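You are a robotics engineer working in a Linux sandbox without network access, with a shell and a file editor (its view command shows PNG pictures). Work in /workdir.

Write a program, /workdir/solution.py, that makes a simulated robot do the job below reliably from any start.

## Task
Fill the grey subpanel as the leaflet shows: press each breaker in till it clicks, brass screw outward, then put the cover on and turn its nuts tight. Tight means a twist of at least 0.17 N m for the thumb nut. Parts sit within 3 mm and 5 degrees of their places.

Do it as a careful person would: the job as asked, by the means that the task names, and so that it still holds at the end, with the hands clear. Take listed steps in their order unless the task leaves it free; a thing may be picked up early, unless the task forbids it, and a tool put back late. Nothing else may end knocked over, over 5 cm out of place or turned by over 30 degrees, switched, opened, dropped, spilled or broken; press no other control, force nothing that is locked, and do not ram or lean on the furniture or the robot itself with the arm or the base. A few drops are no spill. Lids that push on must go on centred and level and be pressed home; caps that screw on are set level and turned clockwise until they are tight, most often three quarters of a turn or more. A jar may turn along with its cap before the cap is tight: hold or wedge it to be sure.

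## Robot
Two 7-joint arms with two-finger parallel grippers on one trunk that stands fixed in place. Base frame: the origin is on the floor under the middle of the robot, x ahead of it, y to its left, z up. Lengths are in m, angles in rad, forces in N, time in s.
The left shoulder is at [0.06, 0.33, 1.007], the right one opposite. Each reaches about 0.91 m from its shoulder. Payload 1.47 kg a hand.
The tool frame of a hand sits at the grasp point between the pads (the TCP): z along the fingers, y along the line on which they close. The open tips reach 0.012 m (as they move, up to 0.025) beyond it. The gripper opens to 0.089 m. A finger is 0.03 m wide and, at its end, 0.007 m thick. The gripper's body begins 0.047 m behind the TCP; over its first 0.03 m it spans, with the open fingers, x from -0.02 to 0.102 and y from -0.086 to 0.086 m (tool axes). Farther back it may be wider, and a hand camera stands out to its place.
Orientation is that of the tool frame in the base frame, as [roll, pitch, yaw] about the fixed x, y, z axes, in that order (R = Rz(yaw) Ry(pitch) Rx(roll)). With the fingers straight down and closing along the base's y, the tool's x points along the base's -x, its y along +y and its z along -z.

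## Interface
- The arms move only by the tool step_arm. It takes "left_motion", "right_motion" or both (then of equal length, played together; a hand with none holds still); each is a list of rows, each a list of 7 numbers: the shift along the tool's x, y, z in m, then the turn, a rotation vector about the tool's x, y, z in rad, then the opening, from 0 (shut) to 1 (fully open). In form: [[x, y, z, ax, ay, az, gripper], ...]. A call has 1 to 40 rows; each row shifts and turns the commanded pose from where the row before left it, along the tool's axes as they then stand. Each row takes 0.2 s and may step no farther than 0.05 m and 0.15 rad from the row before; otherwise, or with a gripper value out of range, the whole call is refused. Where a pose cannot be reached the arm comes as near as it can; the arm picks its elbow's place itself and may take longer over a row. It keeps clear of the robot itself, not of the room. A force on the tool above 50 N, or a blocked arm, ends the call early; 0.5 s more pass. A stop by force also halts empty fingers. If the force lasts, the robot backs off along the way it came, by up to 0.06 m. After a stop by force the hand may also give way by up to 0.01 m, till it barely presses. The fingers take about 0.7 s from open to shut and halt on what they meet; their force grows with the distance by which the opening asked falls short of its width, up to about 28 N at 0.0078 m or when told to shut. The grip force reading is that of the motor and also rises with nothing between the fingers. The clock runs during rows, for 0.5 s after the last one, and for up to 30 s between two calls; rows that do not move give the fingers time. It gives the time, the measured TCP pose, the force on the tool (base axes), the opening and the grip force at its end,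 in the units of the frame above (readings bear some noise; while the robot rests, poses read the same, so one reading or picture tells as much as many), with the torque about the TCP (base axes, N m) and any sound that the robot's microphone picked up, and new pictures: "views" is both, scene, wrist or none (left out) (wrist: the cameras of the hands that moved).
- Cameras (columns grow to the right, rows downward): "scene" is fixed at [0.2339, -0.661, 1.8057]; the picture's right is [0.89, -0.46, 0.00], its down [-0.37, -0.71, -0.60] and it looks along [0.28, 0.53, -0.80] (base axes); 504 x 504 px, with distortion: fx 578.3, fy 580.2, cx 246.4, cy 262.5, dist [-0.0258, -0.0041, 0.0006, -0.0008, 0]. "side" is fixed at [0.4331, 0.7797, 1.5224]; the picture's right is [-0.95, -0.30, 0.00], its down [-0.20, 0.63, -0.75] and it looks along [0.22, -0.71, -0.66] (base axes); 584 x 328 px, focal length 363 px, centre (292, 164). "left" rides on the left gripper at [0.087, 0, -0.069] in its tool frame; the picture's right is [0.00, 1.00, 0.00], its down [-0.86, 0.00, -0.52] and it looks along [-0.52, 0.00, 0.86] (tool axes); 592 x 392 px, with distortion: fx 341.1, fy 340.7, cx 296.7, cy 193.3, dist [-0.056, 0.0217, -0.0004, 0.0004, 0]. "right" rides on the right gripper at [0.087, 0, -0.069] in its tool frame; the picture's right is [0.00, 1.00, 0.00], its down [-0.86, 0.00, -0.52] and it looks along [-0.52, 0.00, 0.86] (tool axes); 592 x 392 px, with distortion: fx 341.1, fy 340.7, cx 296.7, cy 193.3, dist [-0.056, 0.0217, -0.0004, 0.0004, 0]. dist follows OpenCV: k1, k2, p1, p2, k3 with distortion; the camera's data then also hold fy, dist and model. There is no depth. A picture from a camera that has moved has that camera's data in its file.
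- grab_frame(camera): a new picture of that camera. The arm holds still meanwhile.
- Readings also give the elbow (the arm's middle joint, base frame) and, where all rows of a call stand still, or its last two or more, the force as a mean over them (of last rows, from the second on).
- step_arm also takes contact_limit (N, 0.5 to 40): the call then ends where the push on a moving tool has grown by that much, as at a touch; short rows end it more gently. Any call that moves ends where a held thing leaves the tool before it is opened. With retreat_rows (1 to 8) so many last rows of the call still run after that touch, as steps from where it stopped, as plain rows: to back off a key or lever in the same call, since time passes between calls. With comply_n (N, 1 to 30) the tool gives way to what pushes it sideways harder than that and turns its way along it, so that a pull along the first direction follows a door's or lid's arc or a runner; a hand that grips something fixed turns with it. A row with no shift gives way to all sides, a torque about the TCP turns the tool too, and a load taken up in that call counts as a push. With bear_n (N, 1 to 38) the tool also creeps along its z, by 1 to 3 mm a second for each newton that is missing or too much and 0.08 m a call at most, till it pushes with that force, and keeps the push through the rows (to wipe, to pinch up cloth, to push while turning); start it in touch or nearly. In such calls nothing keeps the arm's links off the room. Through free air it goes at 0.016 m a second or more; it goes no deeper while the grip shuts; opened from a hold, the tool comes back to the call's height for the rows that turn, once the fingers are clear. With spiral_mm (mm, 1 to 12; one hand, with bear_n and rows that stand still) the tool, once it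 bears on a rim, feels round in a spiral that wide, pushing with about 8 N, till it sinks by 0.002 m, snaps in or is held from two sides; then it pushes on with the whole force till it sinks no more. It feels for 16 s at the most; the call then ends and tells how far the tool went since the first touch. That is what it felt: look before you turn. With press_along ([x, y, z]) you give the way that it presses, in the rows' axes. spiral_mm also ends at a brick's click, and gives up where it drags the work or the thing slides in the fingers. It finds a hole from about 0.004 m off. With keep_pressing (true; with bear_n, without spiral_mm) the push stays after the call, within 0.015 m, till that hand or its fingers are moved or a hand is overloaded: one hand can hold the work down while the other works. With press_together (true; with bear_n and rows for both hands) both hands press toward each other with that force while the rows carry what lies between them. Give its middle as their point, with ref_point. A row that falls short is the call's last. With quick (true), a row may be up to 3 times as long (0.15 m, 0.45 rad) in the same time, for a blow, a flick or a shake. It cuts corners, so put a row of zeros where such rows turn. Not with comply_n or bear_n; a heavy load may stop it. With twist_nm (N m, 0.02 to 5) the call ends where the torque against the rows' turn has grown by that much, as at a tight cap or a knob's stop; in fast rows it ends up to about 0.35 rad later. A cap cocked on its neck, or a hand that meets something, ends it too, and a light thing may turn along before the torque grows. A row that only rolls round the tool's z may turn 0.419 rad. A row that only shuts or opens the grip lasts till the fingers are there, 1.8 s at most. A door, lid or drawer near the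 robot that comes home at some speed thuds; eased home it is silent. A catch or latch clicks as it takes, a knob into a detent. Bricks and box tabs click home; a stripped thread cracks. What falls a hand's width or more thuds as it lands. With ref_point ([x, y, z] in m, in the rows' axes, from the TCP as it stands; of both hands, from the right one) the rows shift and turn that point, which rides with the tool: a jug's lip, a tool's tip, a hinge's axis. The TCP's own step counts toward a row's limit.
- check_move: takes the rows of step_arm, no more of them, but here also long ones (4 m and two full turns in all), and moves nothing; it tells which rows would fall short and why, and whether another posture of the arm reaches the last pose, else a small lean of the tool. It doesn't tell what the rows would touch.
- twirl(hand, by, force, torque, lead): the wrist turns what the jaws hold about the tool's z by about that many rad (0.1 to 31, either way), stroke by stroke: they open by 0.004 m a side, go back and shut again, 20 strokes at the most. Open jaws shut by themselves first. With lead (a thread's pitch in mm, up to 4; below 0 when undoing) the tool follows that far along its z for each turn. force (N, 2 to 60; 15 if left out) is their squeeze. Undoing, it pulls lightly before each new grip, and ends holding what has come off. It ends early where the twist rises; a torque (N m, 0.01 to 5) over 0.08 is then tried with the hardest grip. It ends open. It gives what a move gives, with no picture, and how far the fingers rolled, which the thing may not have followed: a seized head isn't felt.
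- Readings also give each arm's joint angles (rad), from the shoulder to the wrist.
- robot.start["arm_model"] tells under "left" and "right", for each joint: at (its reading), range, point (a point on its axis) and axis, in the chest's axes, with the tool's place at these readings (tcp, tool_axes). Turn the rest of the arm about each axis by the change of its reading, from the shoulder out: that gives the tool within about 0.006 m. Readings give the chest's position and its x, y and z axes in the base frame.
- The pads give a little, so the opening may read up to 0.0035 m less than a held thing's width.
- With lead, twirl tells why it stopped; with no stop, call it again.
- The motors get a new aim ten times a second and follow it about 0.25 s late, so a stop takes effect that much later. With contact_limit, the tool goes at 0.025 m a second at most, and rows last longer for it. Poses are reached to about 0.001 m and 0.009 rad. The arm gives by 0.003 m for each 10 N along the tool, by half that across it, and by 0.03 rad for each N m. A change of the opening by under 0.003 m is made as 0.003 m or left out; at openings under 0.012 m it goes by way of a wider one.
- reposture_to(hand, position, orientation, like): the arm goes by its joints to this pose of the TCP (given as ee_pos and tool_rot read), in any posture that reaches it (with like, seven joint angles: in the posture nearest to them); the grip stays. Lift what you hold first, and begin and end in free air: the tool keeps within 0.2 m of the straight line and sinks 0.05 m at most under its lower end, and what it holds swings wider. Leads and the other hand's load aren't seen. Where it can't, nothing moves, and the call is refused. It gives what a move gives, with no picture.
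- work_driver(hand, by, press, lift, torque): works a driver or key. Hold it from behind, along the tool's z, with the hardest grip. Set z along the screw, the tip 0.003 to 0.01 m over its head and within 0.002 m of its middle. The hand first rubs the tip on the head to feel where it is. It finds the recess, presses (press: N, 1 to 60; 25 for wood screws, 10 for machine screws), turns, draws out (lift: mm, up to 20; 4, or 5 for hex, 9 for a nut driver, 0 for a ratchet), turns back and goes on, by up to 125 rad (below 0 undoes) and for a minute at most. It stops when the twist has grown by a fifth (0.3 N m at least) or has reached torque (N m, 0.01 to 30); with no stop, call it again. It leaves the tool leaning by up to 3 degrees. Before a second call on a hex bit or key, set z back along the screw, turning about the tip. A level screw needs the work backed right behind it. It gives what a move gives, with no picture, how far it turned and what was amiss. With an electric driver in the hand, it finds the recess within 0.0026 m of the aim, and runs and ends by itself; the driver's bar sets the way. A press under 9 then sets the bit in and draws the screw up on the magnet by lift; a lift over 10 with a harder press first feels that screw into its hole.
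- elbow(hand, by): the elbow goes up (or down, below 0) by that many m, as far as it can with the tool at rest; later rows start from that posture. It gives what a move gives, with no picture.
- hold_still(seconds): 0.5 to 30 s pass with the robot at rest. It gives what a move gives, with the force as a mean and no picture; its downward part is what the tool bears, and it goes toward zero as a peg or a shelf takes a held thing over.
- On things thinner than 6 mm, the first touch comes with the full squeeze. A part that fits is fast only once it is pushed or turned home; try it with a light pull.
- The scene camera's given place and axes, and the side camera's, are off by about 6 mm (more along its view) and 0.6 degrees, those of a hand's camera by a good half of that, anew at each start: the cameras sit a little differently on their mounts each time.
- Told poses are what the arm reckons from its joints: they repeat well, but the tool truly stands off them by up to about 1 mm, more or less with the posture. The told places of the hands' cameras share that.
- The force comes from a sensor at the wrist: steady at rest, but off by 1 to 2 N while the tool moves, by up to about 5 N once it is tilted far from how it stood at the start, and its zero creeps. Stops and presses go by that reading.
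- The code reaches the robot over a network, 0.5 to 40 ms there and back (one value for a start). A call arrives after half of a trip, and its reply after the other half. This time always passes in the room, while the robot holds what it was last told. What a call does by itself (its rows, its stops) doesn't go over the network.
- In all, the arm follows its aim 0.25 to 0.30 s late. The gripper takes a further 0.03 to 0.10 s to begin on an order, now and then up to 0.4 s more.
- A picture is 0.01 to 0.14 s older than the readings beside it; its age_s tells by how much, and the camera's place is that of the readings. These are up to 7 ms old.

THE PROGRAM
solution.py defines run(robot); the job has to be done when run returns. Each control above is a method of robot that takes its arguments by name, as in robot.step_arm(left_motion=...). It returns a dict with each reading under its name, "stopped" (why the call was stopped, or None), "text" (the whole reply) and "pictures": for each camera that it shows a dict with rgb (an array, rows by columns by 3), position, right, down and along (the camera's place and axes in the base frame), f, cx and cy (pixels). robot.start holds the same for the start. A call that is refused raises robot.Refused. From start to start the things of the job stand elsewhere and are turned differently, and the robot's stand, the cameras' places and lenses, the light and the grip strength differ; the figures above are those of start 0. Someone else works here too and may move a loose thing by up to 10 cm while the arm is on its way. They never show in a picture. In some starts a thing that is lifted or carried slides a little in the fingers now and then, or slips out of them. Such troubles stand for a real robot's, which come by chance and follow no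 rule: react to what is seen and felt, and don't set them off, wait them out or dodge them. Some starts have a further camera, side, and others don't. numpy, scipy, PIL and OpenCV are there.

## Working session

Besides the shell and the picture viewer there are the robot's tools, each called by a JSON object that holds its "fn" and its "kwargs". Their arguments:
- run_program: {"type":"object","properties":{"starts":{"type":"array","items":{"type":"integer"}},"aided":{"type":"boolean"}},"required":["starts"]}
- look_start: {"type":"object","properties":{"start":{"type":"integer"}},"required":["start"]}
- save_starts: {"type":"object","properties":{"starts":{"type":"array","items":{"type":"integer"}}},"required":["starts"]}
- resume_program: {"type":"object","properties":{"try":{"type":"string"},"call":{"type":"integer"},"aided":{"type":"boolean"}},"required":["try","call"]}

Start 0 reads:
clock: 0.0
left_ee_pos: [0.3656, 0.14, 1.1029]
left_tool_rot: [3.142, 0.0, 3.14]
left_wrist_force: [0.0, 0.0, 0.0]
left_moment: [0.0, 0.0, 0.0]
left_grip_width: 0.0888
left_grasp_force: 0.0
left_joint angles: [1.1, -0.438, -0.414, 2.033, -0.173, 1.515, -2.412]
left_elbow: [0.0421, 0.412, 1.2931]
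right_ee_pos: [0.4411, -0.678, 1.0144]
right_tool_rot: [3.141, 0.0, -3.141]
right_wrist_force: [0.0, 0.0, 0.0]
right_moment: [0.0, 0.0, 0.0]
right_grip_width: 0.0888
right_grasp_force: 0.0
right_joint angles: [-0.241, 0.15, -0.538, 1.745, 0.08, 1.267, 2.344]
right_elbow: [0.1391, -0.3769, 1.2901]
chest position: [-0.0002, 0.0001, 1.0069]
chest axes: [[1.0, -0.0004, 0.0], [0.0004, 1.0, 0.0], [0.0, 0.0, 1.0]]
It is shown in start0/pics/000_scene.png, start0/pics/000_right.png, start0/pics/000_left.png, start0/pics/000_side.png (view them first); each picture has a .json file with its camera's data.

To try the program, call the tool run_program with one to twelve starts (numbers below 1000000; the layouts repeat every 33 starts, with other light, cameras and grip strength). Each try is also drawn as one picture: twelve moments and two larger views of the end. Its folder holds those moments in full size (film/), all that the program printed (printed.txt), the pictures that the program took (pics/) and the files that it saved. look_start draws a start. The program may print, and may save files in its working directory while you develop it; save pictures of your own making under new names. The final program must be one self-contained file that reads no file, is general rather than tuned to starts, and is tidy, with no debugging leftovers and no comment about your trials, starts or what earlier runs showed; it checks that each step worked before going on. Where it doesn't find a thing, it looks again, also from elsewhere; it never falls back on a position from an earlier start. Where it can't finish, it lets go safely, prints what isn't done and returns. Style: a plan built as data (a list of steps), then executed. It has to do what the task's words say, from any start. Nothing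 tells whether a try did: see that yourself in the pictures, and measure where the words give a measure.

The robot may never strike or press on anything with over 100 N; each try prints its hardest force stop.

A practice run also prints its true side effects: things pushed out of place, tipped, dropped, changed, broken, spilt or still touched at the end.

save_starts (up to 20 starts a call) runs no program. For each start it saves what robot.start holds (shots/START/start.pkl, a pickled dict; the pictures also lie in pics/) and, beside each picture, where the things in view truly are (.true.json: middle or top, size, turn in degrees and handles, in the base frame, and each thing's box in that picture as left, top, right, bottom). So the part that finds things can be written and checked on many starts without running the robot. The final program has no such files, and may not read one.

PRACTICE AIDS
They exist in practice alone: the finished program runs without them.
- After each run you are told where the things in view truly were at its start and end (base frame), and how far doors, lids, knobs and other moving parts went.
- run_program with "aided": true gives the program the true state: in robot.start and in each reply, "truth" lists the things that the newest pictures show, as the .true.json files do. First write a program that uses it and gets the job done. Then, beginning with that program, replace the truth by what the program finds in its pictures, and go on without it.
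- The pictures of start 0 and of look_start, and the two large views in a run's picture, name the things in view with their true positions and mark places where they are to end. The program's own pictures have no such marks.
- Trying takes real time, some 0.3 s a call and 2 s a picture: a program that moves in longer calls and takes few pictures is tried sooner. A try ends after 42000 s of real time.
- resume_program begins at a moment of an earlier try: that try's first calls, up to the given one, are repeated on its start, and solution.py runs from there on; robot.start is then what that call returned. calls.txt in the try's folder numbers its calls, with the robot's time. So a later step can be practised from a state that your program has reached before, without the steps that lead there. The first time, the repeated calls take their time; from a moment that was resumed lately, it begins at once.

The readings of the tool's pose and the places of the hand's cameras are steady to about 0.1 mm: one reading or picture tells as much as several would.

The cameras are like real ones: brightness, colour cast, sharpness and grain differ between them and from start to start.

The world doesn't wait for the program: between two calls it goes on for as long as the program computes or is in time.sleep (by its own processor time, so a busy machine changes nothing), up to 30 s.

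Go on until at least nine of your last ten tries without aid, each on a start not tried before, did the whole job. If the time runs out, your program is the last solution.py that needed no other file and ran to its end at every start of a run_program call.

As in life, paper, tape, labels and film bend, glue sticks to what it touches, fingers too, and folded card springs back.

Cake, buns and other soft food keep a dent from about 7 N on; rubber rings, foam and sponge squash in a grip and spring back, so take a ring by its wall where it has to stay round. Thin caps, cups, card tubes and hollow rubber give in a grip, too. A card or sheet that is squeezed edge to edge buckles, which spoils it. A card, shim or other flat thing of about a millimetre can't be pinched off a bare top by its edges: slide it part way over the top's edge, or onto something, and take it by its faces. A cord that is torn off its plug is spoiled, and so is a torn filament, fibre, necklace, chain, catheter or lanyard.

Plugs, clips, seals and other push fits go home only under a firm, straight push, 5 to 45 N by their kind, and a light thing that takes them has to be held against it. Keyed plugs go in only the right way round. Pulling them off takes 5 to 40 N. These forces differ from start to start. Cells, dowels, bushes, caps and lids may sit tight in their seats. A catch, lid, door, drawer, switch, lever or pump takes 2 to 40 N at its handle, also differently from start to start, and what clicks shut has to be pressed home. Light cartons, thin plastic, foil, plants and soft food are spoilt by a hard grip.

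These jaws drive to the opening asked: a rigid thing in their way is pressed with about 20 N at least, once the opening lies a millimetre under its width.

```bash
cd /workdir; ls -laR . | head -60; nproc; free -g; python3 -V
```

```text
.:
total 16
drwxr-xr-x  4 agent agent 4096 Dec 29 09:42 .
drwxr-xr-x 22 root  root  4096 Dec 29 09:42 ..
drwxr-xr-x  2 agent agent 4096 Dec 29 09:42 pics
drwxr-xr-x  3 agent agent 4096 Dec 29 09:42 start0

./pics:
total 8
drwxr-xr-x 2 agent agent 4096 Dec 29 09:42 .
drwxr-xr-x 4 agent agent 4096 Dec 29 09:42 ..

./start0:
total 12
drwxr-xr-x 3 agent agent 4096 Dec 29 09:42 .
drwxr-xr-x 4 agent agent 4096 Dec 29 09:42 ..
drwxr-xr-x 2 agent agent 4096 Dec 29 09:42 pics

./start0/pics:
total 1380
drwxr-xr-x 2 agent agent   4096 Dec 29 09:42 .
drwxr-xr-x 3 agent agent   4096 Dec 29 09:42 ..
-rw-r--r-- 1 agent agent    272 Jan  1  1970 000_left.json
-rw-r--r-- 1 agent agent 301307 Jan  1  1970 000_left.png
-rw-r--r-- 1 agent agent    275 Jan  1  1970 000_right.json
-rw-r--r-- 1 agent agent 330000 Jan  1  1970 000_right.png
-rw-r--r-- 1 agent agent    277 Jan  1  1970 000_scene.json
-rw-r--r-- 1 agent agent 421045 Jan  1  1970 000_scene.png
-rw-r--r-- 1 agent agent    199 Jan  1  1970 000_side.json
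-rw-r--r-- 1 agent agent 330128 Jan  1  1970 000_side.png
2
               total        used        free      shared  buff/cache   available
Mem:               3           0           3           0           0           3
Swap:              0           0           0
Python 3.13.15
```

View /workdir/start0/pics/000_scene.png

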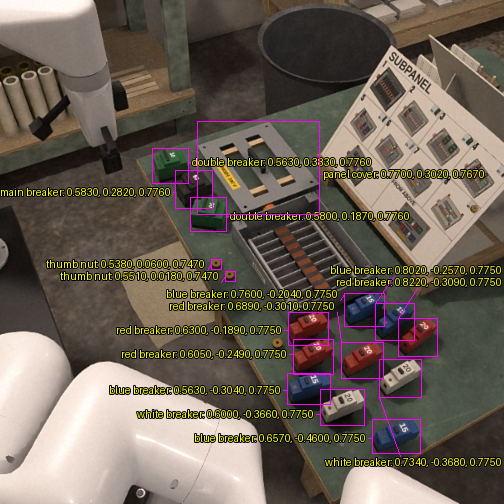

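View /workdir/start0/pics/000_right.png

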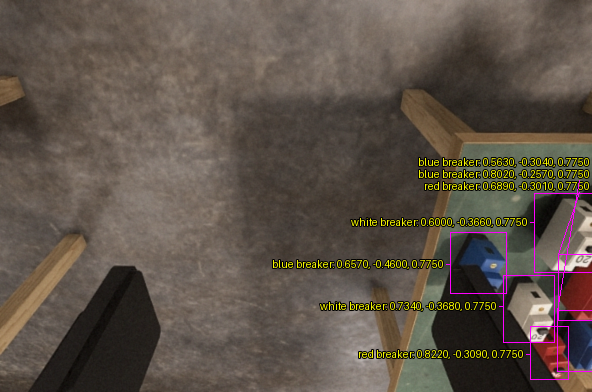

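View /workdir/start0/pics/000_left.png

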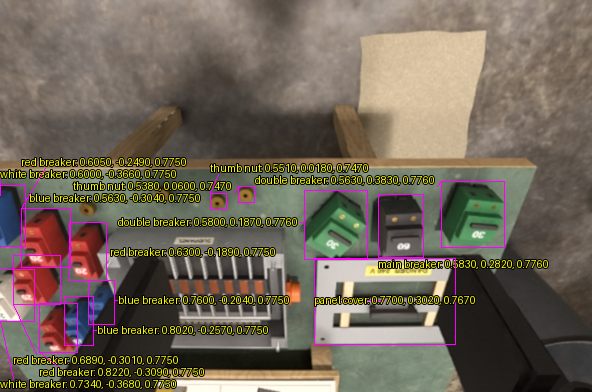

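View /workdir/start0/pics/000_side.png

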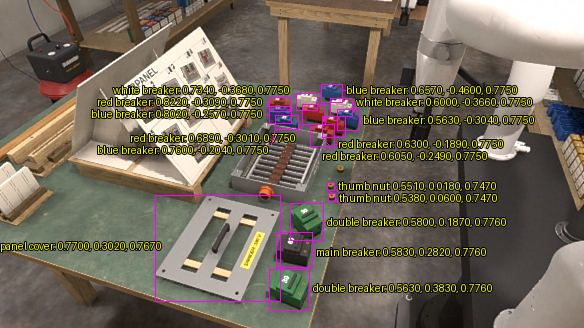

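{"fn": "save_starts", "kwargs": {"starts": [0,1,2,3,4,5,6,7,8,9,10,11,12,13,14,15,16,17,18,19]}}

```text
shots/0: start.pkl, pics/000_scene.true.json, pics/000_right.true.json, pics/000_left.true.json, pics/000_side.true.json
shots/1: start.pkl, pics/000_scene.true.json, pics/000_right.true.json, pics/000_left.true.json, pics/000_side.true.json
shots/2: start.pkl, pics/000_scene.true.json, pics/000_right.true.json, pics/000_left.true.json, pics/000_side.true.json
shots/3: start.pkl, pics/000_scene.true.json, pics/000_right.true.json, pics/000_left.true.json, pics/000_side.true.json
shots/4: start.pkl, pics/000_scene.true.json, pics/000_right.true.json, pics/000_left.true.json, pics/000_side.true.json
shots/5: start.pkl, pics/000_scene.true.json, pics/000_right.true.json, pics/000_left.true.json, pics/000_side.true.json
shots/6: start.pkl, pics/000_scene.true.json, pics/000_right.true.json, pics/000_left.true.json, pics/000_side.true.json
shots/7: start.pkl, pics/000_scene.true.json, pics/000_right.true.json, pics/000_left.true.json, pics/000_side.true.json
shots/8: start.pkl, pics/000_scene.true.json, pics/000_right.true.json, pics/000_left.true.json, pics/000_side.true.json
shots/9: start.pkl, pics/000_scene.true.json, pics/000_right.true.json, pics/000_left.true.json, pics/000_side.true.json
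shots/10: start.pkl, pics/000_scene.true.json, pics/000_right.true.json, pics/000_left.true.json, pics/000_side.true.json
shots/11: start.pkl, pics/000_scene.true.json, pics/000_right.true.json, pics/000_left.true.json, pics/000_side.true.json
shots/12: start.pkl, pics/000_scene.true.json, pics/000_right.true.json, pics/000_left.true.json, pics/000_side.true.json
shots/13: start.pkl, pics/000_scene.true.json, pics/000_right.true.json, pics/000_left.true.json, pics/000_side.true.json
shots/14: start.pkl, pics/000_scene.true.json, pics/000_right.true.json, pics/000_left.true.json, pics/000_side.true.json
shots/15: start.pkl, pics/000_scene.true.json, pics/000_right.true.json, pics/000_left.true.json, pics/000_side.true.json
shots/16: start.pkl, pics/000_scene.true.json, pics/000_right.true.json, pics/000_left.true.json, pics/000_side.true.json
shots/17: start.pkl, pics/000_scene.true.json, pics/000_right.true.json, pics/000_left.true.json, pics/000_side.true.json
shots/18: start.pkl, pics/000_scene.true.json, pics/000_right.true.json, pics/000_left.true.json, pics/000_side.true.json
shots/19: start.pkl, pics/000_scene.true.json, pics/000_right.true.json, pics/000_left.true.json, pics/000_side.true.json
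```

```bash
cd /workdir; cat start0/pics/*.json; python3 -c "
import cv2, scipy, numpy; print(cv2.__version__, scipy.__version__, numpy.__version__)"; pip list 2>/dev/null
```

```text
{"position": [0.2793, 0.1402, 1.1717], "right": [0.0022, 1.0, -0.0005], "down": [0.8554, -0.0017, 0.518], "along": [0.518, -0.0016, -0.8554], "f": 341.1, "cx": 296.7, "cy": 193.3, "fy": 340.7, "dist": [-0.056, 0.0217, -0.0004, 0.0004, 0], "model": "radial", "age_s": 0.05}{"position": [0.3537, -0.6779, 1.0836], "right": [0.0015, 1.0, -0.0006], "down": [0.8551, -0.001, 0.5185], "along": [0.5185, -0.0013, -0.8551], "f": 341.1, "cx": 296.7, "cy": 193.3, "fy": 340.7, "dist": [-0.056, 0.0217, -0.0004, 0.0004, 0], "model": "radial", "age_s": 0.049}{"position": [0.2339, -0.661, 1.8057], "right": [0.8868, -0.4621, 0.0], "down": [-0.369, -0.7081, -0.6021], "along": [0.2782, 0.5339, -0.7984], "f": 578.3, "cx": 246.4, "cy": 262.5, "fy": 580.2, "dist": [-0.0258, -0.0041, 0.0006, -0.0008, 0], "model": "radial", "age_s": 0.045}{"position": [0.4331, 0.7797, 1.5224], "right": [-0.9547, -0.2975, 0.0], "down": [-0.1976, 0.6343, -0.7474], "along": [0.2223, -0.7136, -0.6644], "f": 362.7, "cx": 292.0, "cy": 164.0, "age_s": 0.023}4.12.0 1.16.1 2.3.5
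```

```bash
cd /workdir; ls shots/0 shots/0/pics shots/1/pics; cat shots/0/pics/000_scene.true.json; python3 -c "
import pickle
s=pickle.load(open('shots/0/start.pkl','rb'))
for k,v in s.items():
    if k=='pictures':
        for c,p in v.items(): print(c,{a:(b if a!='rgb' else b.shape) for a,b in p.items()})
    else: print(k,':',v)
"
```

```text
shots/0:
pics
start.pkl

shots/0/pics:
000_left.json
000_left.png
000_left.true.json
000_right.json
000_right.png
000_right.true.json
000_scene.json
000_scene.png
000_scene.true.json
000_side.json
000_side.png
000_side.true.json

shots/1/pics:
000_left.json
000_left.png
000_left.true.json
000_right.json
000_right.png
000_right.true.json
000_scene.json
000_scene.png
000_scene.true.json
000_side.json
000_side.png
000_side.true.json
{"time_s": 0.0, "things": [{"name": "main breaker", "centre": [0.583, 0.282, 0.776], "size": [0.05, 0.076, 0.071], "yaw": -87.0, "tilt": 0, "foot_top_z": [0.74, 0.811], "box": [175, 170, 212, 208]}, {"name": "red breaker", "centre": [0.689, -0.301, 0.775], "size": [0.025, 0.076, 0.071], "yaw": -90.0, "tilt": 0, "foot_top_z": [0.74, 0.811], "box": [341, 342, 383, 378]}, {"name": "red breaker", "centre": [0.822, -0.309, 0.775], "size": [0.025, 0.076, 0.071], "yaw": -81.0, "tilt": 0, "foot_top_z": [0.74, 0.811], "box": [398, 318, 437, 356]}, {"name": "blue breaker", "centre": [0.76, -0.204, 0.775], "size": [0.025, 0.076, 0.071], "yaw": -92.0, "tilt": 0, "foot_top_z": [0.74, 0.811], "box": [344, 293, 384, 326]}, {"name": "white breaker", "centre": [0.734, -0.368, 0.775], "size": [0.025, 0.076, 0.071], "yaw": -87.0, "tilt": 0, "foot_top_z": [0.74, 0.811], "box": [379, 359, 421, 397]}, {"name": "blue breaker", "centre": [0.802, -0.257, 0.775], "size": [0.025, 0.076, 0.071], "yaw": -83.0, "tilt": 0, "foot_top_z":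 [0.74, 0.811], "box": [375, 303, 414, 340]}, {"name": "blue breaker", "centre": [0.563, -0.304, 0.775], "size": [0.025, 0.076, 0.071], "yaw": -101.0, "tilt": 0, "foot_top_z": [0.74, 0.811], "box": [287, 373, 330, 404]}, {"name": "blue breaker", "centre": [0.657, -0.46, 0.775], "size": [0.025, 0.076, 0.071], "yaw": -99.0, "tilt": 0, "foot_top_z": [0.74, 0.811], "box": [372, 419, 420, 453]}, {"name": "red breaker", "centre": [0.63, -0.189, 0.775], "size": [0.025, 0.076, 0.071], "yaw": -94.0, "tilt": 0, "foot_top_z": [0.74, 0.811], "box": [288, 312, 328, 345]}, {"name": "double breaker", "centre": [0.58, 0.187, 0.776], "size": [0.05, 0.076, 0.071], "yaw": -127.0, "tilt": 0, "foot_top_z": [0.74, 0.811], "box": [190, 197, 226, 231]}, {"name": "white breaker", "centre": [0.6, -0.366, 0.775], "size": [0.025, 0.076, 0.071], "yaw": -95.0, "tilt": 0, "foot_top_z": [0.74, 0.811], "box": [320, 389, 364, 425]}, {"name": "red breaker", "centre": [0.605, -0.249, 0.775], "size": [0.025, 0.076, 0.071], "yaw": -92.0, "tilt": 0, "foot_top_z": [0.74, 0.811], "box": [293, 339, 333, 374]}, {"name": "double breaker", "centre": [0.563, 0.383, 0.776], "size": [0.05, 0.076, 0.071], "yaw": -97.0, "tilt": 0, "foot_top_z": [0.74, 0.811], "box": [152, 148, 188, 183]}, {"name": "panel cover", "centre": [0.77, 0.302, 0.767], "size": [0.27, 0.22, 0.026], "yaw": -90.0, "tilt": 0, "foot_top_z": [0.754, 0.78], "box": [197, 121, 319, 214]}, {"name": "thumb nut", "centre": [0.538, 0.06, 0.747], "size": [0.022, 0.022, 0.015], "yaw": -102.0, "tilt": 0, "foot_top_z": [0.74, 0.755], "box": [211, 259, 221, 269]}, {"name": "thumb nut", "centre": [0.551, 0.018, 0.747], "size": [0.022, 0.022, 0.015], "yaw": -91.0, "tilt": 0, "foot_top_z": [0.74, 0.755], "box": [225, 271, 235, 281]}]}stopped : None
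text : clock: 0.0
left_ee_pos: [0.3656, 0.14, 1.1029]
left_tool_rot: [3.142, 0.0, 3.14]
left_wrist_force: [0.0, 0.0, 0.0]
left_moment: [0.0, 0.0, 0.0]
left_grip_width: 0.0888
left_grasp_force: 0.0
left_joint angles: [1.1, -0.438, -0.414, 2.033, -0.173, 1.515, -2.412]
left_elbow: [0.0421, 0.412, 1.2931]
right_ee_pos: [0.4411, -0.678, 1.0144]
right_tool_rot: [3.141, 0.0, -3.141]
right_wrist_force: [0.0, 0.0, 0.0]
right_moment: [0.0, 0.0, 0.0]
right_grip_width: 0.0888
right_grasp_force: 0.0
right_joint angles: [-0.241, 0.15, -0.538, 1.745, 0.08, 1.267, 2.344]
right_elbow: [0.1391, -0.3769, 1.2901]
chest position: [-0.0002, 0.0001, 1.0069]
chest axes: [[1.0, -0.0004, 0.0], [0.0004, 1.0, 0.0], [0.0, 0.0, 1.0]]
clock : 0.0
left_ee_pos : [0.3656, 0.14, 1.1029]
left_tool_rot : [3.142, 0.0, 3.14]
left_wrist_force : [0.0, 0.0, 0.0]
left_moment : [0.0, 0.0, 0.0]
left_grip_width : 0.0888
left_grasp_force : 0.0
left_joint angles : [1.1, -0.438, -0.414, 2.033, -0.173, 1.515, -2.412]
left_elbow : [0.0421, 0.412, 1.2931]
right_ee_pos : [0.4411, -0.678, 1.0144]
right_tool_rot : [3.141, 0.0, -3.141]
right_wrist_force : [0.0, 0.0, 0.0]
right_moment : [0.0, 0.0, 0.0]
right_grip_width : 0.0888
right_grasp_force : 0.0
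right_joint angles : [-0.241, 0.15, -0.538, 1.745, 0.08, 1.267, 2.344]
right_elbow : [0.1391, -0.3769, 1.2901]
chest position : [-0.0002, 0.0001, 1.0069]
chest axes : [[1.0, -0.0004, 0.0], [0.0004, 1.0, 0.0], [0.0, 0.0, 1.0]]
scene {'position': array([ 0.2339, -0.661 ,  1.8057]), 'right': array([ 0.8868, -0.4621,  0.    ]), 'down': array([-0.369 , -0.7081, -0.6021]), 'along': array([ 0.2782,  0.5339, -0.7984]), 'f': 578.3, 'cx': 246.4, 'cy': 262.5, 'fy': 580.2, 'dist': array([-0.0258, -0.0041,  0.0006, -0.0008,  0.    ]), 'model': 'radial', 'age_s': 0.045, 'rgb': (504, 504, 3)}
right {'position': array([ 0.3537, -0.6779,  1.0836]), 'right': array([ 1.5e-03,  1.0e+00, -6.0e-04]), 'down': array([ 0.8551, -0.001 ,  0.5185]), 'along': array([ 0.5185, -0.0013, -0.8551]), 'f': 341.1, 'cx': 296.7, 'cy': 193.3, 'fy': 340.7, 'dist': array([-0.056 ,  0.0217, -0.0004,  0.0004,  0.    ]), 'model': 'radial', 'age_s': 0.049, 'rgb': (392, 592, 3)}
left {'position': array([0.2793, 0.1402, 1.1717]), 'right': array([ 2.2e-03,  1.0e+00, -5.0e-04]), 'down': array([ 0.8554, -0.0017,  0.518 ]), 'along': array([ 0.518 , -0.0016, -0.8554]), 'f': 341.1, 'cx': 296.7, 'cy': 193.3, 'fy': 340.7, 'dist': array([-0.056 ,  0.0217, -0.0004,  0.0004,  0.    ]), 'model': 'radial', 'age_s': 0.05, 'rgb': (392, 592, 3)}
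side {'position': array([0.4331, 0.7797, 1.5224]), 'right': array([-0.9547, -0.2975,  0.    ]), 'down': array([-0.1976,  0.6343, -0.7474]), 'along': array([ 0.2223, -0.7136, -0.6644]), 'f': 362.7, 'cx': 292.0, 'cy': 164.0, 'age_s': 0.023, 'rgb': (328, 584, 3)}
arm_model : {'left': {'at': [1.09868, -0.4386, -0.41417, 2.03348, -0.17209, 1.51477, -2.41257], 'range': [[-3.05433, 3.05433], [-2.02458, 2.05949], [-3.05433, 3.05433], [-0.05236, 3.15905], [-3.05433, 3.05433], [-1.65806, 3.10669], [-3.05433, 3.05433]], 'point': [[0.06, 0.33, 0.0], [0.06, 0.33, 0.0], [0.0034, 0.4408, 0.2653], [0.042, 0.4117, 0.2857], [0.3089, 0.1908, 0.3427], [0.3089, 0.1908, 0.3427], [0.3656, 0.1401, 0.2457]], 'axis': [[0.0, 0.0, -1.0], [0.8906, 0.4547, 0.0], [0.1931, -0.3783, -0.9053], [0.6496, 0.7408, -0.1709], [-0.7442, 0.6656, 0.0562], [0.6667, 0.7454, 0.0], [0.0001, -0.0001, 1.0]], 'slides': [False, False, False, False, False, False, False], 'tcp': [0.3656, 0.1401, 0.0959], 'tool_axes': [[-1.0, 0.0007, 0.0001], [0.0007, 1.0, 0.0001], [-0.0001, 0.0001, -1.0]]}, 'right': {'at': [-0.24155, 0.1501, -0.53704, 1.7462, 0.08063, 1.26676, 2.34363], 'range': [[-3.05433, 3.05433], [-2.02458, 2.05949], [-3.05433, 3.05433], [-0.05236, 3.15905], [-3.05433, 3.05433], [-1.65806, 3.10669], [-3.05433, 3.05433]], 'point': [[0.06, -0.33, 0.0], [0.06, -0.33, 0.0], [0.1025, -0.3405, 0.2897], [0.1394, -0.3772, 0.283], [0.3883, -0.6234, 0.2543], [0.3883, -0.6234, 0.2543], [0.4414, -0.6778, 0.1573]], 'axis': [[0.0, 0.0, 1.0], [0.2393, 0.971, 0.0], [0.1452, -0.0358, 0.9888], [0.6967, 0.7133, -0.0765], [0.6664, -0.683, -0.299], [0.7158, 0.6983, 0.0003], [0.0005, -0.0001, -1.0]], 'slides': [False, False, False, False, False, False, False], 'tcp': [0.4414, -0.6778, 0.0075], 'tool_axes': [[-1.0, -0.0002, -0.0005], [-0.0002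, 1.0, -0.0001], [0.0005, -0.0001, -1.0]]}}
```

{"fn": "save_starts", "kwargs": {"starts": [20,21,22,23,24,25,26,27,28,29,30,31,32]}}

```text
shots/20: start.pkl, pics/000_scene.true.json, pics/000_right.true.json, pics/000_left.true.json, pics/000_side.true.json
shots/21: start.pkl, pics/000_scene.true.json, pics/000_right.true.json, pics/000_left.true.json, pics/000_side.true.json
shots/22: start.pkl, pics/000_scene.true.json, pics/000_right.true.json, pics/000_left.true.json, pics/000_side.true.json
shots/23: start.pkl, pics/000_scene.true.json, pics/000_right.true.json, pics/000_left.true.json, pics/000_side.true.json
shots/24: start.pkl, pics/000_scene.true.json, pics/000_right.true.json, pics/000_left.true.json, pics/000_side.true.json
shots/25: start.pkl, pics/000_scene.true.json, pics/000_right.true.json, pics/000_left.true.json, pics/000_side.true.json
shots/26: start.pkl, pics/000_scene.true.json, pics/000_right.true.json, pics/000_left.true.json, pics/000_side.true.json
shots/27: start.pkl, pics/000_scene.true.json, pics/000_right.true.json, pics/000_left.true.json, pics/000_side.true.json
shots/28: start.pkl, pics/000_scene.true.json, pics/000_right.true.json, pics/000_left.true.json, pics/000_side.true.json
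shots/29: start.pkl, pics/000_scene.true.json, pics/000_right.true.json, pics/000_left.true.json, pics/000_side.true.json
shots/30: start.pkl, pics/000_scene.true.json, pics/000_right.true.json, pics/000_left.true.json, pics/000_side.true.json
shots/31: start.pkl, pics/000_scene.true.json, pics/000_right.true.json, pics/000_left.true.json, pics/000_side.true.json
shots/32: start.pkl, pics/000_scene.true.json, pics/000_right.true.json, pics/000_left.true.json, pics/000_side.true.json
```

```bash
cd /workdir; mkdir -p tmp; python3 -c "
import cv2, numpy as np
im=cv2.imread('shots/0/pics/000_scene.png')
cv2.imwrite('tmp/a.png', cv2.resize(im,None,fx=2.5,fy=2.5,interpolation=cv2.INTER_CUBIC))
ims=[cv2.imread(f'shots/{i}/pics/000_scene.png') for i in range(1,13)]
print([i.shape for i in ims])
ims=[cv2.resize(i,(504,504)) for i in ims]
cv2.imwrite('tmp/b.png', np.vstack([np.hstack(ims[r*4:r*4+4]) for r in range(3)]))
"
```

```text
[(504, 504, 3), (504, 504, 3), (504, 504, 3), (504, 504, 3), (504, 504, 3), (504, 504, 3), (504, 504, 3), (504, 504, 3), (504, 504, 3), (504, 504, 3), (504, 504, 3), (504, 504, 3)]
```

View /workdir/tmp/a.png

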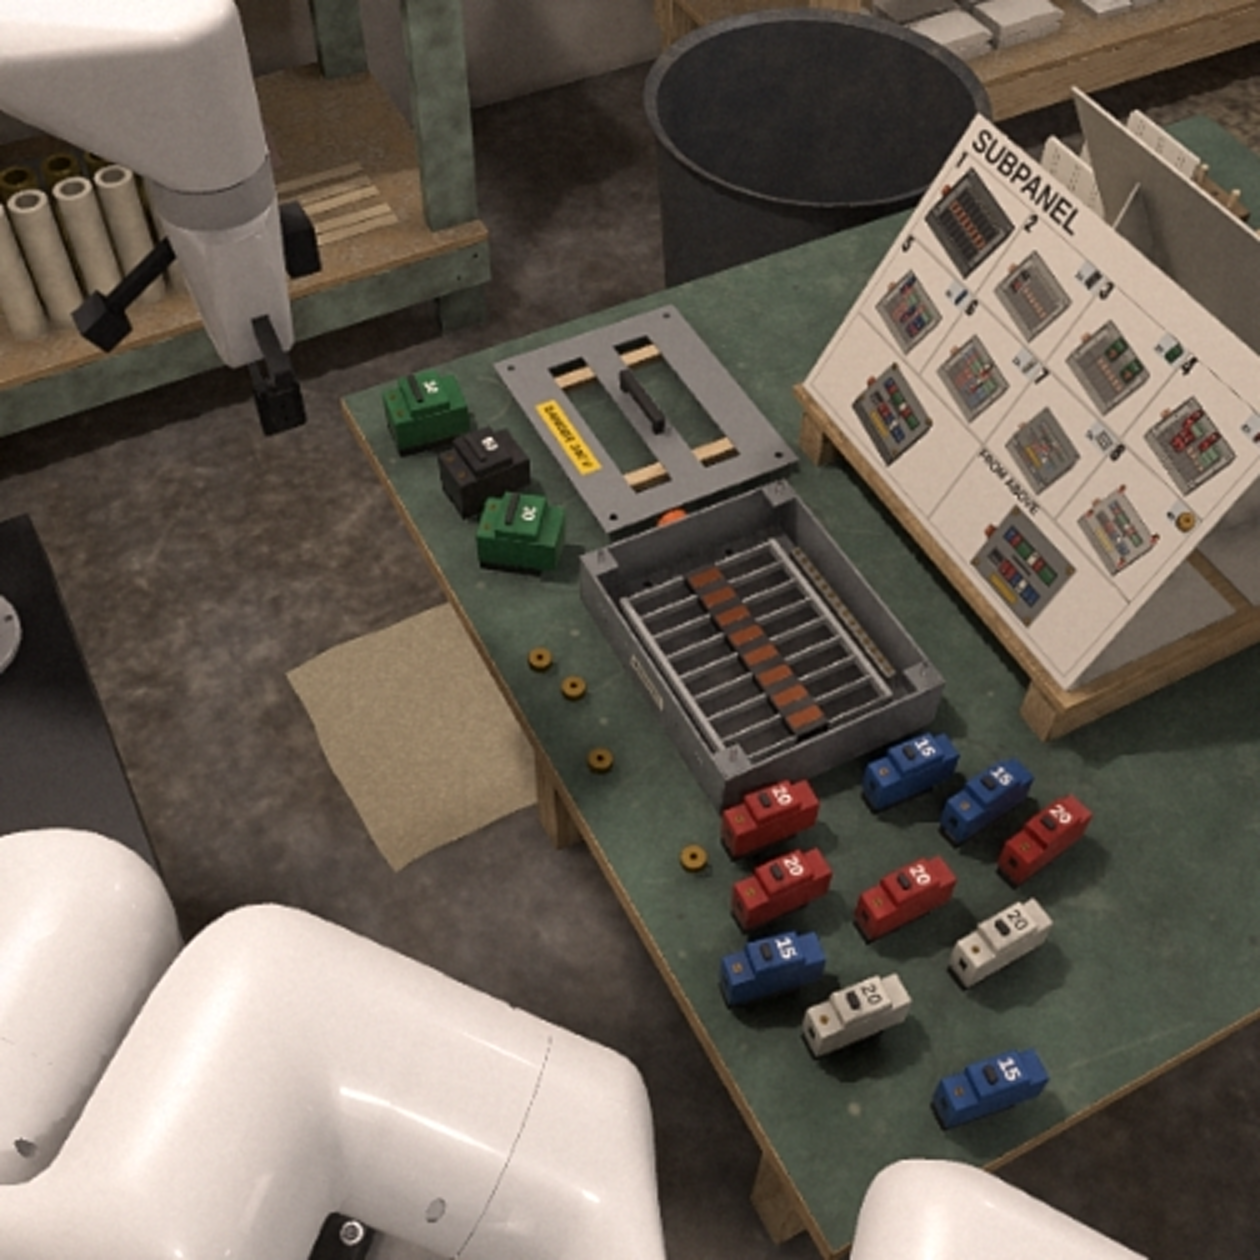

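View /workdir/tmp/b.png

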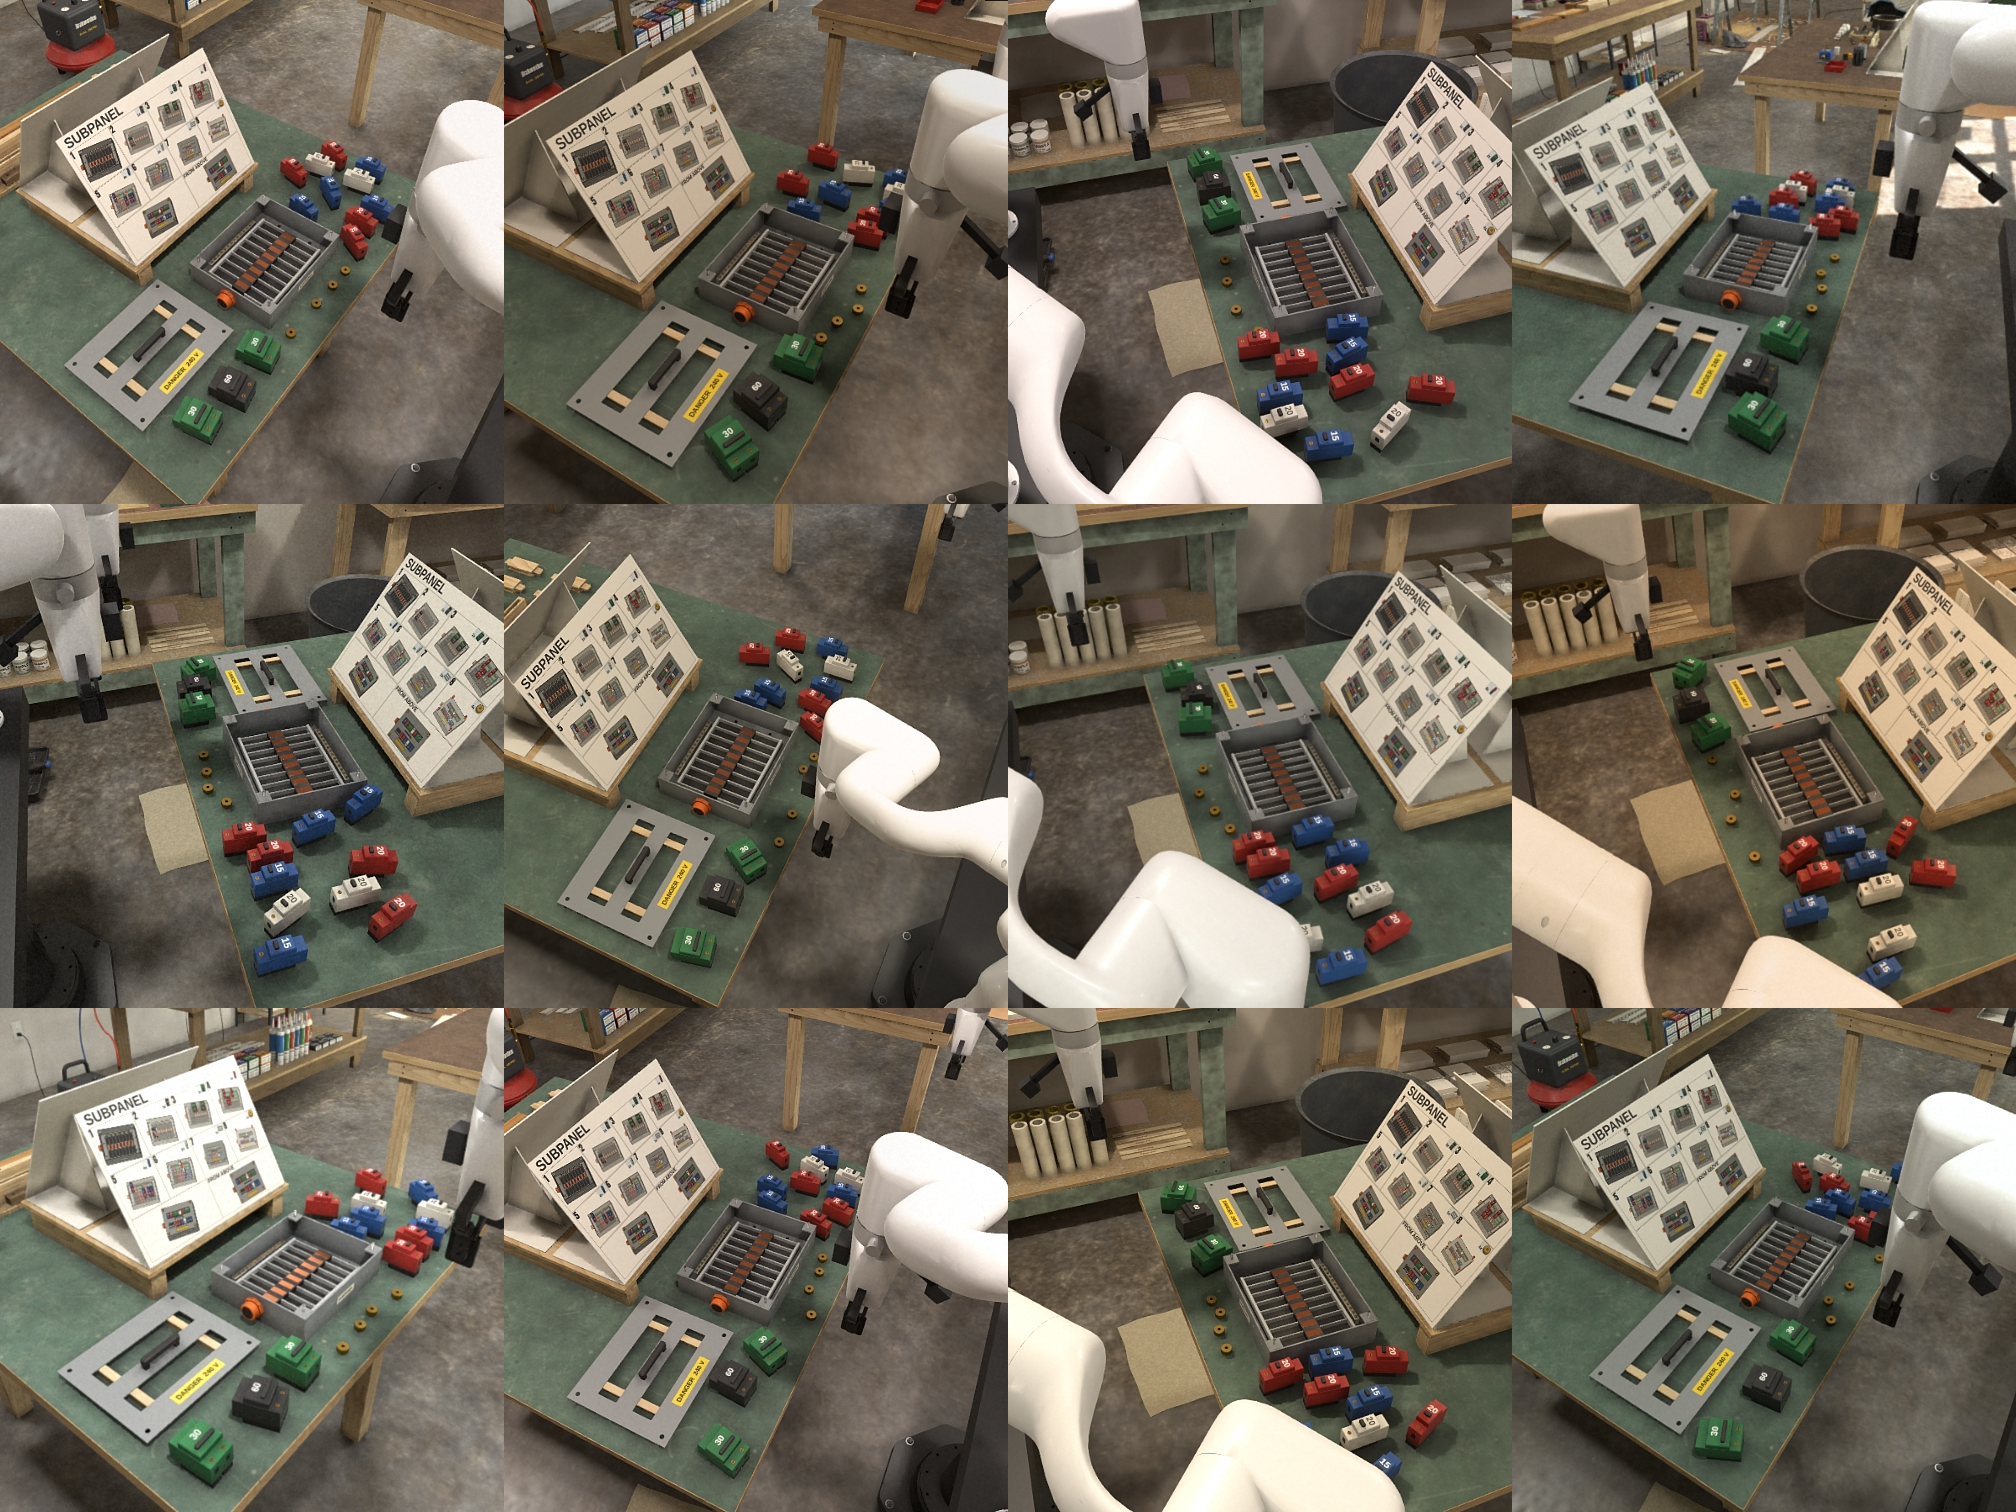

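```bash
cd /workdir; cat > tmp/truth.py <<'E'
import json,glob,pickle
def truth(i):
    out=[]
    for f in glob.glob(f'shots/{i}/pics/*.true.json'):
        for t in json.load(open(f))['things']:
            if not any(o['name']==t['name'] and o.get('centre')==t.get('centre') for o in out): out.append(t)
    return out
if __name__=='__main__':
  for i in range(33):
    T=truth(i)
    s=pickle.load(open(f'shots/{i}/start.pkl','rb'))
    print(i,s['left_ee_pos'],s['right_ee_pos'],s['chest position'],list(s['pictures']), 'z',T[0]['foot_top_z'])
    names=sorted(set(t['name'] for t in T))
    print('   ',{n:sum(t['name']==n for t in T) for n in names})
E
python3 tmp/truth.py; python3 - <<'E'
import sys; sys.path.insert(0,'/workdir/tmp')
from truth import truth
import os; os.chdir('/workdir')
import numpy as np
D={}
for i in range(33):
    for t in truth(i): D.setdefault(t['name'],[]).append(t['centre']+[t['yaw']]+t['size']+[t['tilt']])
for k,v in D.items():
    v=np.array(v); print(k,len(v)); print('  ',v.min(0)); print('  ',v.max(0))
E
```

```text
0 [0.3656, 0.14, 1.1029] [0.4411, -0.678, 1.0144] [-0.0002, 0.0001, 1.0069] ['scene', 'right', 'left', 'side'] z [0.74, 0.811]
    {'blue breaker': 4, 'double breaker': 2, 'main breaker': 1, 'panel cover': 1, 'red breaker': 4, 'thumb nut': 2, 'white breaker': 2}
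1 [0.3715, 0.1237, 1.1022] [0.3551, -0.6013, 1.0278] [0.0001, 0.0001, 1.0071] ['scene', 'right', 'left', 'side'] z [0.74, 0.811]
    {'blue breaker': 4, 'double breaker': 2, 'main breaker': 1, 'panel cover': 1, 'red breaker': 4, 'thumb nut': 2, 'white breaker': 2}
2 [0.4301, 0.1718, 1.048] [0.413, -0.2089, 1.0868] [-0.0001, 0.0001, 1.0069] ['scene', 'right', 'left', 'side'] z [0.74, 0.811]
    {'blue breaker': 4, 'double breaker': 2, 'main breaker': 1, 'panel cover': 1, 'red breaker': 4, 'thumb nut': 2, 'white breaker': 2}
3 [0.4236, 0.1863, 1.0105] [0.4393, -0.6798, 0.9892] [-0.0001, -0.0001, 1.0069] ['scene', 'right', 'left', 'side'] z [0.74, 0.811]
    {'blue breaker': 4, 'double breaker': 2, 'main breaker': 1, 'panel cover': 1, 'red breaker': 4, 'thumb nut': 2, 'white breaker': 2}
4 [0.4072, 0.2195, 1.0563] [0.4175, -0.1992, 1.0857] [-0.0001, -0.0, 1.0072] ['scene', 'right', 'left', 'side'] z [0.74, 0.811]
    {'blue breaker': 4, 'double breaker': 2, 'main breaker': 1, 'panel cover': 1, 'red breaker': 4, 'thumb nut': 2, 'white breaker': 2}
5 [0.4206, 0.193, 1.0779] [0.3633, -0.146, 1.0912] [-0.0001, 0.0001, 1.007] ['scene', 'right', 'left', 'side'] z [0.74, 0.811]
    {'blue breaker': 4, 'double breaker': 2, 'main breaker': 1, 'panel cover': 1, 'red breaker': 4, 'thumb nut': 2, 'white breaker': 2}
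6 [0.407, 0.2204, 1.0642] [0.4467, -0.671, 1.0507] [0.0001, 0.0, 1.007] ['scene', 'right', 'left', 'side'] z [0.74, 0.811]
    {'blue breaker': 4, 'double breaker': 2, 'main breaker': 1, 'panel cover': 1, 'red breaker': 4, 'thumb nut': 2, 'white breaker': 2}
7 [0.3637, 0.1448, 1.0958] [0.443, -0.6759, 1.0177] [0.0, 0.0001, 1.007] ['scene', 'right', 'left', 'side'] z [0.74, 0.811]
    {'blue breaker': 4, 'double breaker': 2, 'main breaker': 1, 'panel cover': 1, 'red breaker': 4, 'thumb nut': 2, 'white breaker': 2}
8 [0.448, 0.2164, 1.0277] [0.4468, -0.6717, 0.9891] [0.0001, 0.0, 1.0069] ['scene', 'right', 'left', 'side'] z [0.74, 0.811]
    {'blue breaker': 4, 'double breaker': 2, 'main breaker': 1, 'panel cover': 1, 'red breaker': 4, 'thumb nut': 2, 'white breaker': 2}
9 [0.3619, 0.1498, 1.1015] [0.4157, -0.2023, 1.0905] [-0.0, -0.0, 1.0069] ['scene', 'right', 'left', 'side'] z [0.74, 0.811]
    {'blue breaker': 4, 'double breaker': 2, 'main breaker': 1, 'panel cover': 1, 'red breaker': 4, 'thumb nut': 2, 'white breaker': 2}
10 [0.4216, 0.1909, 1.036] [0.4405, -0.6789, 0.9893] [0.0, -0.0001, 1.007] ['scene', 'right', 'left', 'side'] z [0.74, 0.811]
    {'blue breaker': 4, 'double breaker': 2, 'main breaker': 1, 'panel cover': 1, 'red breaker': 4, 'thumb nut': 2, 'white breaker': 2}
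11 [0.4048, 0.2247, 1.1044] [0.4453, -0.6735, 1.0431] [-0.0, -0.0001, 1.007] ['scene', 'right', 'left', 'side'] z [0.74, 0.811]
    {'blue breaker': 4, 'double breaker': 2, 'main breaker': 1, 'panel cover': 1, 'red breaker': 4, 'thumb nut': 2, 'white breaker': 2}
12 [0.4121, 0.2108, 1.0721] [0.4449, -0.674, 1.036] [-0.0001, -0.0001, 1.007] ['scene', 'right', 'left', 'side'] z [0.74, 0.811]
    {'blue breaker': 4, 'double breaker': 2, 'main breaker': 1, 'panel cover': 1, 'red breaker': 4, 'thumb nut': 2, 'white breaker': 2}
13 [0.4293, 0.1724, 1.0544] [0.3579, -0.5973, 1.045] [0.0001, -0.0002, 1.007] ['scene', 'right', 'left', 'side'] z [0.74, 0.811]
    {'blue breaker': 4, 'double breaker': 2, 'main breaker': 1, 'panel cover': 1, 'red breaker': 4, 'thumb nut': 2, 'white breaker': 2}
14 [0.4275, 0.1768, 1.0751] [0.4153, -0.2046, 1.0552] [-0.0001, 0.0001, 1.007] ['scene', 'right', 'left', 'side'] z [0.74, 0.811]
    {'blue breaker': 4, 'double breaker': 2, 'main breaker': 1, 'panel cover': 1, 'red breaker': 4, 'thumb nut': 2, 'white breaker': 2}
15 [0.4438, 0.2195, 1.0357] [0.4335, -0.1619, 1.0723] [-0.0001, 0.0, 1.0071] ['scene', 'right', 'left', 'side'] z [0.74, 0.811]
    {'blue breaker': 4, 'double breaker': 2, 'main breaker': 1, 'panel cover': 1, 'red breaker': 4, 'thumb nut': 2, 'white breaker': 2}
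16 [0.3698, 0.1292, 1.0768] [0.4436, -0.6742, 1.0357] [-0.0001, -0.0, 1.007] ['scene', 'right', 'left', 'side'] z [0.74, 0.811]
    {'blue breaker': 4, 'double breaker': 2, 'main breaker': 1, 'panel cover': 1, 'red breaker': 4, 'thumb nut': 2, 'white breaker': 2}
17 [0.441, 0.2278, 1.0766] [0.4466, -0.6723, 0.9892] [0.0, 0.0001, 1.0071] ['scene', 'right', 'left', 'side'] z [0.74, 0.811]
    {'blue breaker': 4, 'double breaker': 2, 'main breaker': 1, 'panel cover': 1, 'red breaker': 4, 'thumb nut': 2, 'white breaker': 2}
18 [0.4103, 0.2123, 1.0285] [0.4416, -0.6782, 0.9901] [-0.0, -0.0001, 1.007] ['scene', 'right', 'left', 'side'] z [0.74, 0.811]
    {'blue breaker': 4, 'double breaker': 2, 'main breaker': 1, 'panel cover': 1, 'red breaker': 4, 'thumb nut': 2, 'white breaker': 2}
19 [0.4277, 0.1747, 1.0559] [0.4327, -0.1654, 1.076] [-0.0002, -0.0002, 1.0068] ['scene', 'right', 'left', 'side'] z [0.74, 0.811]
    {'blue breaker': 4, 'double breaker': 2, 'main breaker': 1, 'panel cover': 1, 'red breaker': 4, 'thumb nut': 2, 'white breaker': 2}
20 [0.4061, 0.2223, 1.0846] [0.3563, -0.5991, 1.0731] [0.0001, -0.0001, 1.007] ['scene', 'right', 'left', 'side'] z [0.74, 0.811]
    {'blue breaker': 4, 'double breaker': 2, 'main breaker': 1, 'panel cover': 1, 'red breaker': 4, 'thumb nut': 2, 'white breaker': 2}
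21 [0.4652, 0.2129, 1.0367] [0.414, -0.2072, 1.0939] [-0.0001, -0.0001, 1.0071] ['scene', 'right', 'left', 'side'] z [0.74, 0.811]
    {'blue breaker': 4, 'double breaker': 2, 'main breaker': 1, 'panel cover': 1, 'red breaker': 4, 'thumb nut': 2, 'white breaker': 2}
22 [0.3635, 0.1454, 1.0902] [0.446, -0.6725, 0.989] [-0.0002, -0.0001, 1.007] ['scene', 'right', 'left', 'side'] z [0.74, 0.811]
    {'blue breaker': 4, 'double breaker': 2, 'main breaker': 1, 'panel cover': 1, 'red breaker': 4, 'thumb nut': 2, 'white breaker': 2}
23 [0.3587, 0.1564, 1.0883] [0.4451, -0.6733, 0.9893] [-0.0001, -0.0, 1.0071] ['scene', 'right', 'left', 'side'] z [0.74, 0.811]
    {'blue breaker': 4, 'double breaker': 2, 'main breaker': 1, 'panel cover': 1, 'red breaker': 4, 'thumb nut': 2, 'white breaker': 2}
24 [0.434, 0.1615, 1.038] [0.4328, -0.1661, 1.014] [0.0, -0.0, 1.0069] ['scene', 'right', 'left', 'side'] z [0.74, 0.811]
    {'blue breaker': 4, 'double breaker': 2, 'main breaker': 1, 'panel cover': 1, 'red breaker': 4, 'thumb nut': 2, 'white breaker': 2}
25 [0.4331, 0.1629, 1.0641] [0.415, -0.2039, 1.0904] [-0.0, -0.0001, 1.0068] ['scene', 'right', 'left', 'side'] z [0.74, 0.811]
    {'blue breaker': 4, 'double breaker': 2, 'main breaker': 1, 'panel cover': 1, 'red breaker': 4, 'thumb nut': 2, 'white breaker': 2}
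26 [0.4225, 0.1893, 1.0339] [0.4716, -0.2506, 1.0192] [0.0001, 0.0, 1.0069] ['scene', 'right', 'left', 'side'] z [0.74, 0.811]
    {'blue breaker': 4, 'double breaker': 2, 'main breaker': 1, 'panel cover': 1, 'red breaker': 4, 'thumb nut': 2, 'white breaker': 2}
27 [0.4106, 0.2132, 1.0409] [0.45, -0.6684, 1.0222] [-0.0001, -0.0, 1.0071] ['scene', 'right', 'left', 'side'] z [0.74, 0.811]
    {'blue breaker': 4, 'double breaker': 2, 'main breaker': 1, 'panel cover': 1, 'red breaker': 4, 'thumb nut': 2, 'white breaker': 2}
28 [0.4145, 0.2055, 1.0535] [0.3546, -0.601, 1.0534] [-0.0001, -0.0002, 1.0071] ['scene', 'right', 'left', 'side'] z [0.74, 0.811]
    {'blue breaker': 4, 'double breaker': 2, 'main breaker': 1, 'panel cover': 1, 'red breaker': 4, 'thumb nut': 2, 'white breaker': 2}
29 [0.361, 0.1517, 1.1097] [0.4089, -0.2169, 1.0908] [-0.0001, -0.0001, 1.0071] ['scene', 'right', 'left', 'side'] z [0.74, 0.811]
    {'blue breaker': 4, 'double breaker': 2, 'main breaker': 1, 'panel cover': 1, 'red breaker': 4, 'thumb nut': 2, 'white breaker': 2}
30 [0.4044, 0.2248, 1.0417] [0.4237, -0.1888, 1.0648] [-0.0, -0.0, 1.0069] ['scene', 'right', 'left', 'side'] z [0.74, 0.811]
    {'blue breaker': 4, 'double breaker': 2, 'main breaker': 1, 'panel cover': 1, 'red breaker': 4, 'thumb nut': 2, 'white breaker': 2}
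31 [0.4683, 0.2544, 1.0414] [0.44, -0.6796, 0.9892] [-0.0, -0.0, 1.0071] ['scene', 'right', 'left', 'side'] z [0.74, 0.811]
    {'blue breaker': 4, 'double breaker': 2, 'main breaker': 1, 'panel cover': 1, 'red breaker': 4, 'thumb nut': 2, 'white breaker': 2}
32 [0.4286, 0.1761, 1.0243] [0.3467, -0.182, 1.1072] [0.0003, 0.0, 1.007] ['scene', 'right', 'left', 'side'] z [0.74, 0.811]
    {'blue breaker': 4, 'double breaker': 2, 'main breaker': 1, 'panel cover': 1, 'red breaker': 4, 'thumb nut': 2, 'white breaker': 2}
main breaker 33
   [ 5.56e-01  2.67e-01  7.76e-01 -1.02e+02  5.00e-02  7.60e-02  7.10e-02
  0.00e+00]
   [ 6.07e-01  3.01e-01  7.76e-01 -6.50e+01  5.00e-02  7.60e-02  7.10e-02
  0.00e+00]
red breaker 132
   [ 5.58e-01 -4.59e-01  7.75e-01 -1.28e+02  2.50e-02  7.60e-02  7.10e-02
  0.00e+00]
   [ 8.38e-01 -1.73e-01  7.75e-01 -5.10e+01  2.50e-02  7.60e-02  7.10e-02
  0.00e+00]
blue breaker 132
   [ 5.54e-01 -4.66e-01  7.75e-01 -1.27e+02  2.50e-02  7.60e-02  7.10e-02
  0.00e+00]
   [ 8.21e-01 -1.84e-01  7.75e-01 -6.60e+01  2.50e-02  7.60e-02  7.10e-02
  0.00e+00]
white breaker 66
   [ 5.55e-01 -4.18e-01  7.75e-01 -1.19e+02  2.50e-02  7.60e-02  7.10e-02
  0.00e+00]
   [ 7.85e-01 -2.98e-01  7.75e-01 -5.50e+01  2.50e-02  7.60e-02  7.10e-02
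  0.00e+00]
double breaker 66
   [ 5.60e-01  1.45e-01  7.76e-01 -1.27e+02  5.00e-02  7.60e-02  7.10e-02
  0.00e+00]
   [ 6.04e-01  4.13e-01  7.76e-01 -5.20e+01  5.00e-02  7.60e-02  7.10e-02
  0.00e+00]
panel cover 33
   [ 7.70e-01  3.02e-01  7.67e-01 -9.00e+01  2.70e-01  2.20e-01  2.60e-02
  0.00e+00]
   [ 7.70e-01  3.02e-01  7.67e-01 -9.00e+01  2.70e-01  2.20e-01  2.60e-02
  0.00e+00]
thumb nut 66
   [ 5.32e-01 -1.10e-02  7.47e-01 -1.23e+02  2.20e-02  2.20e-02  1.50e-02
  0.00e+00]
   [ 5.77e-01  1.34e-01  7.47e-01 -5.60e+01  2.20e-02  2.20e-02  1.50e-02
  0.00e+00]
```

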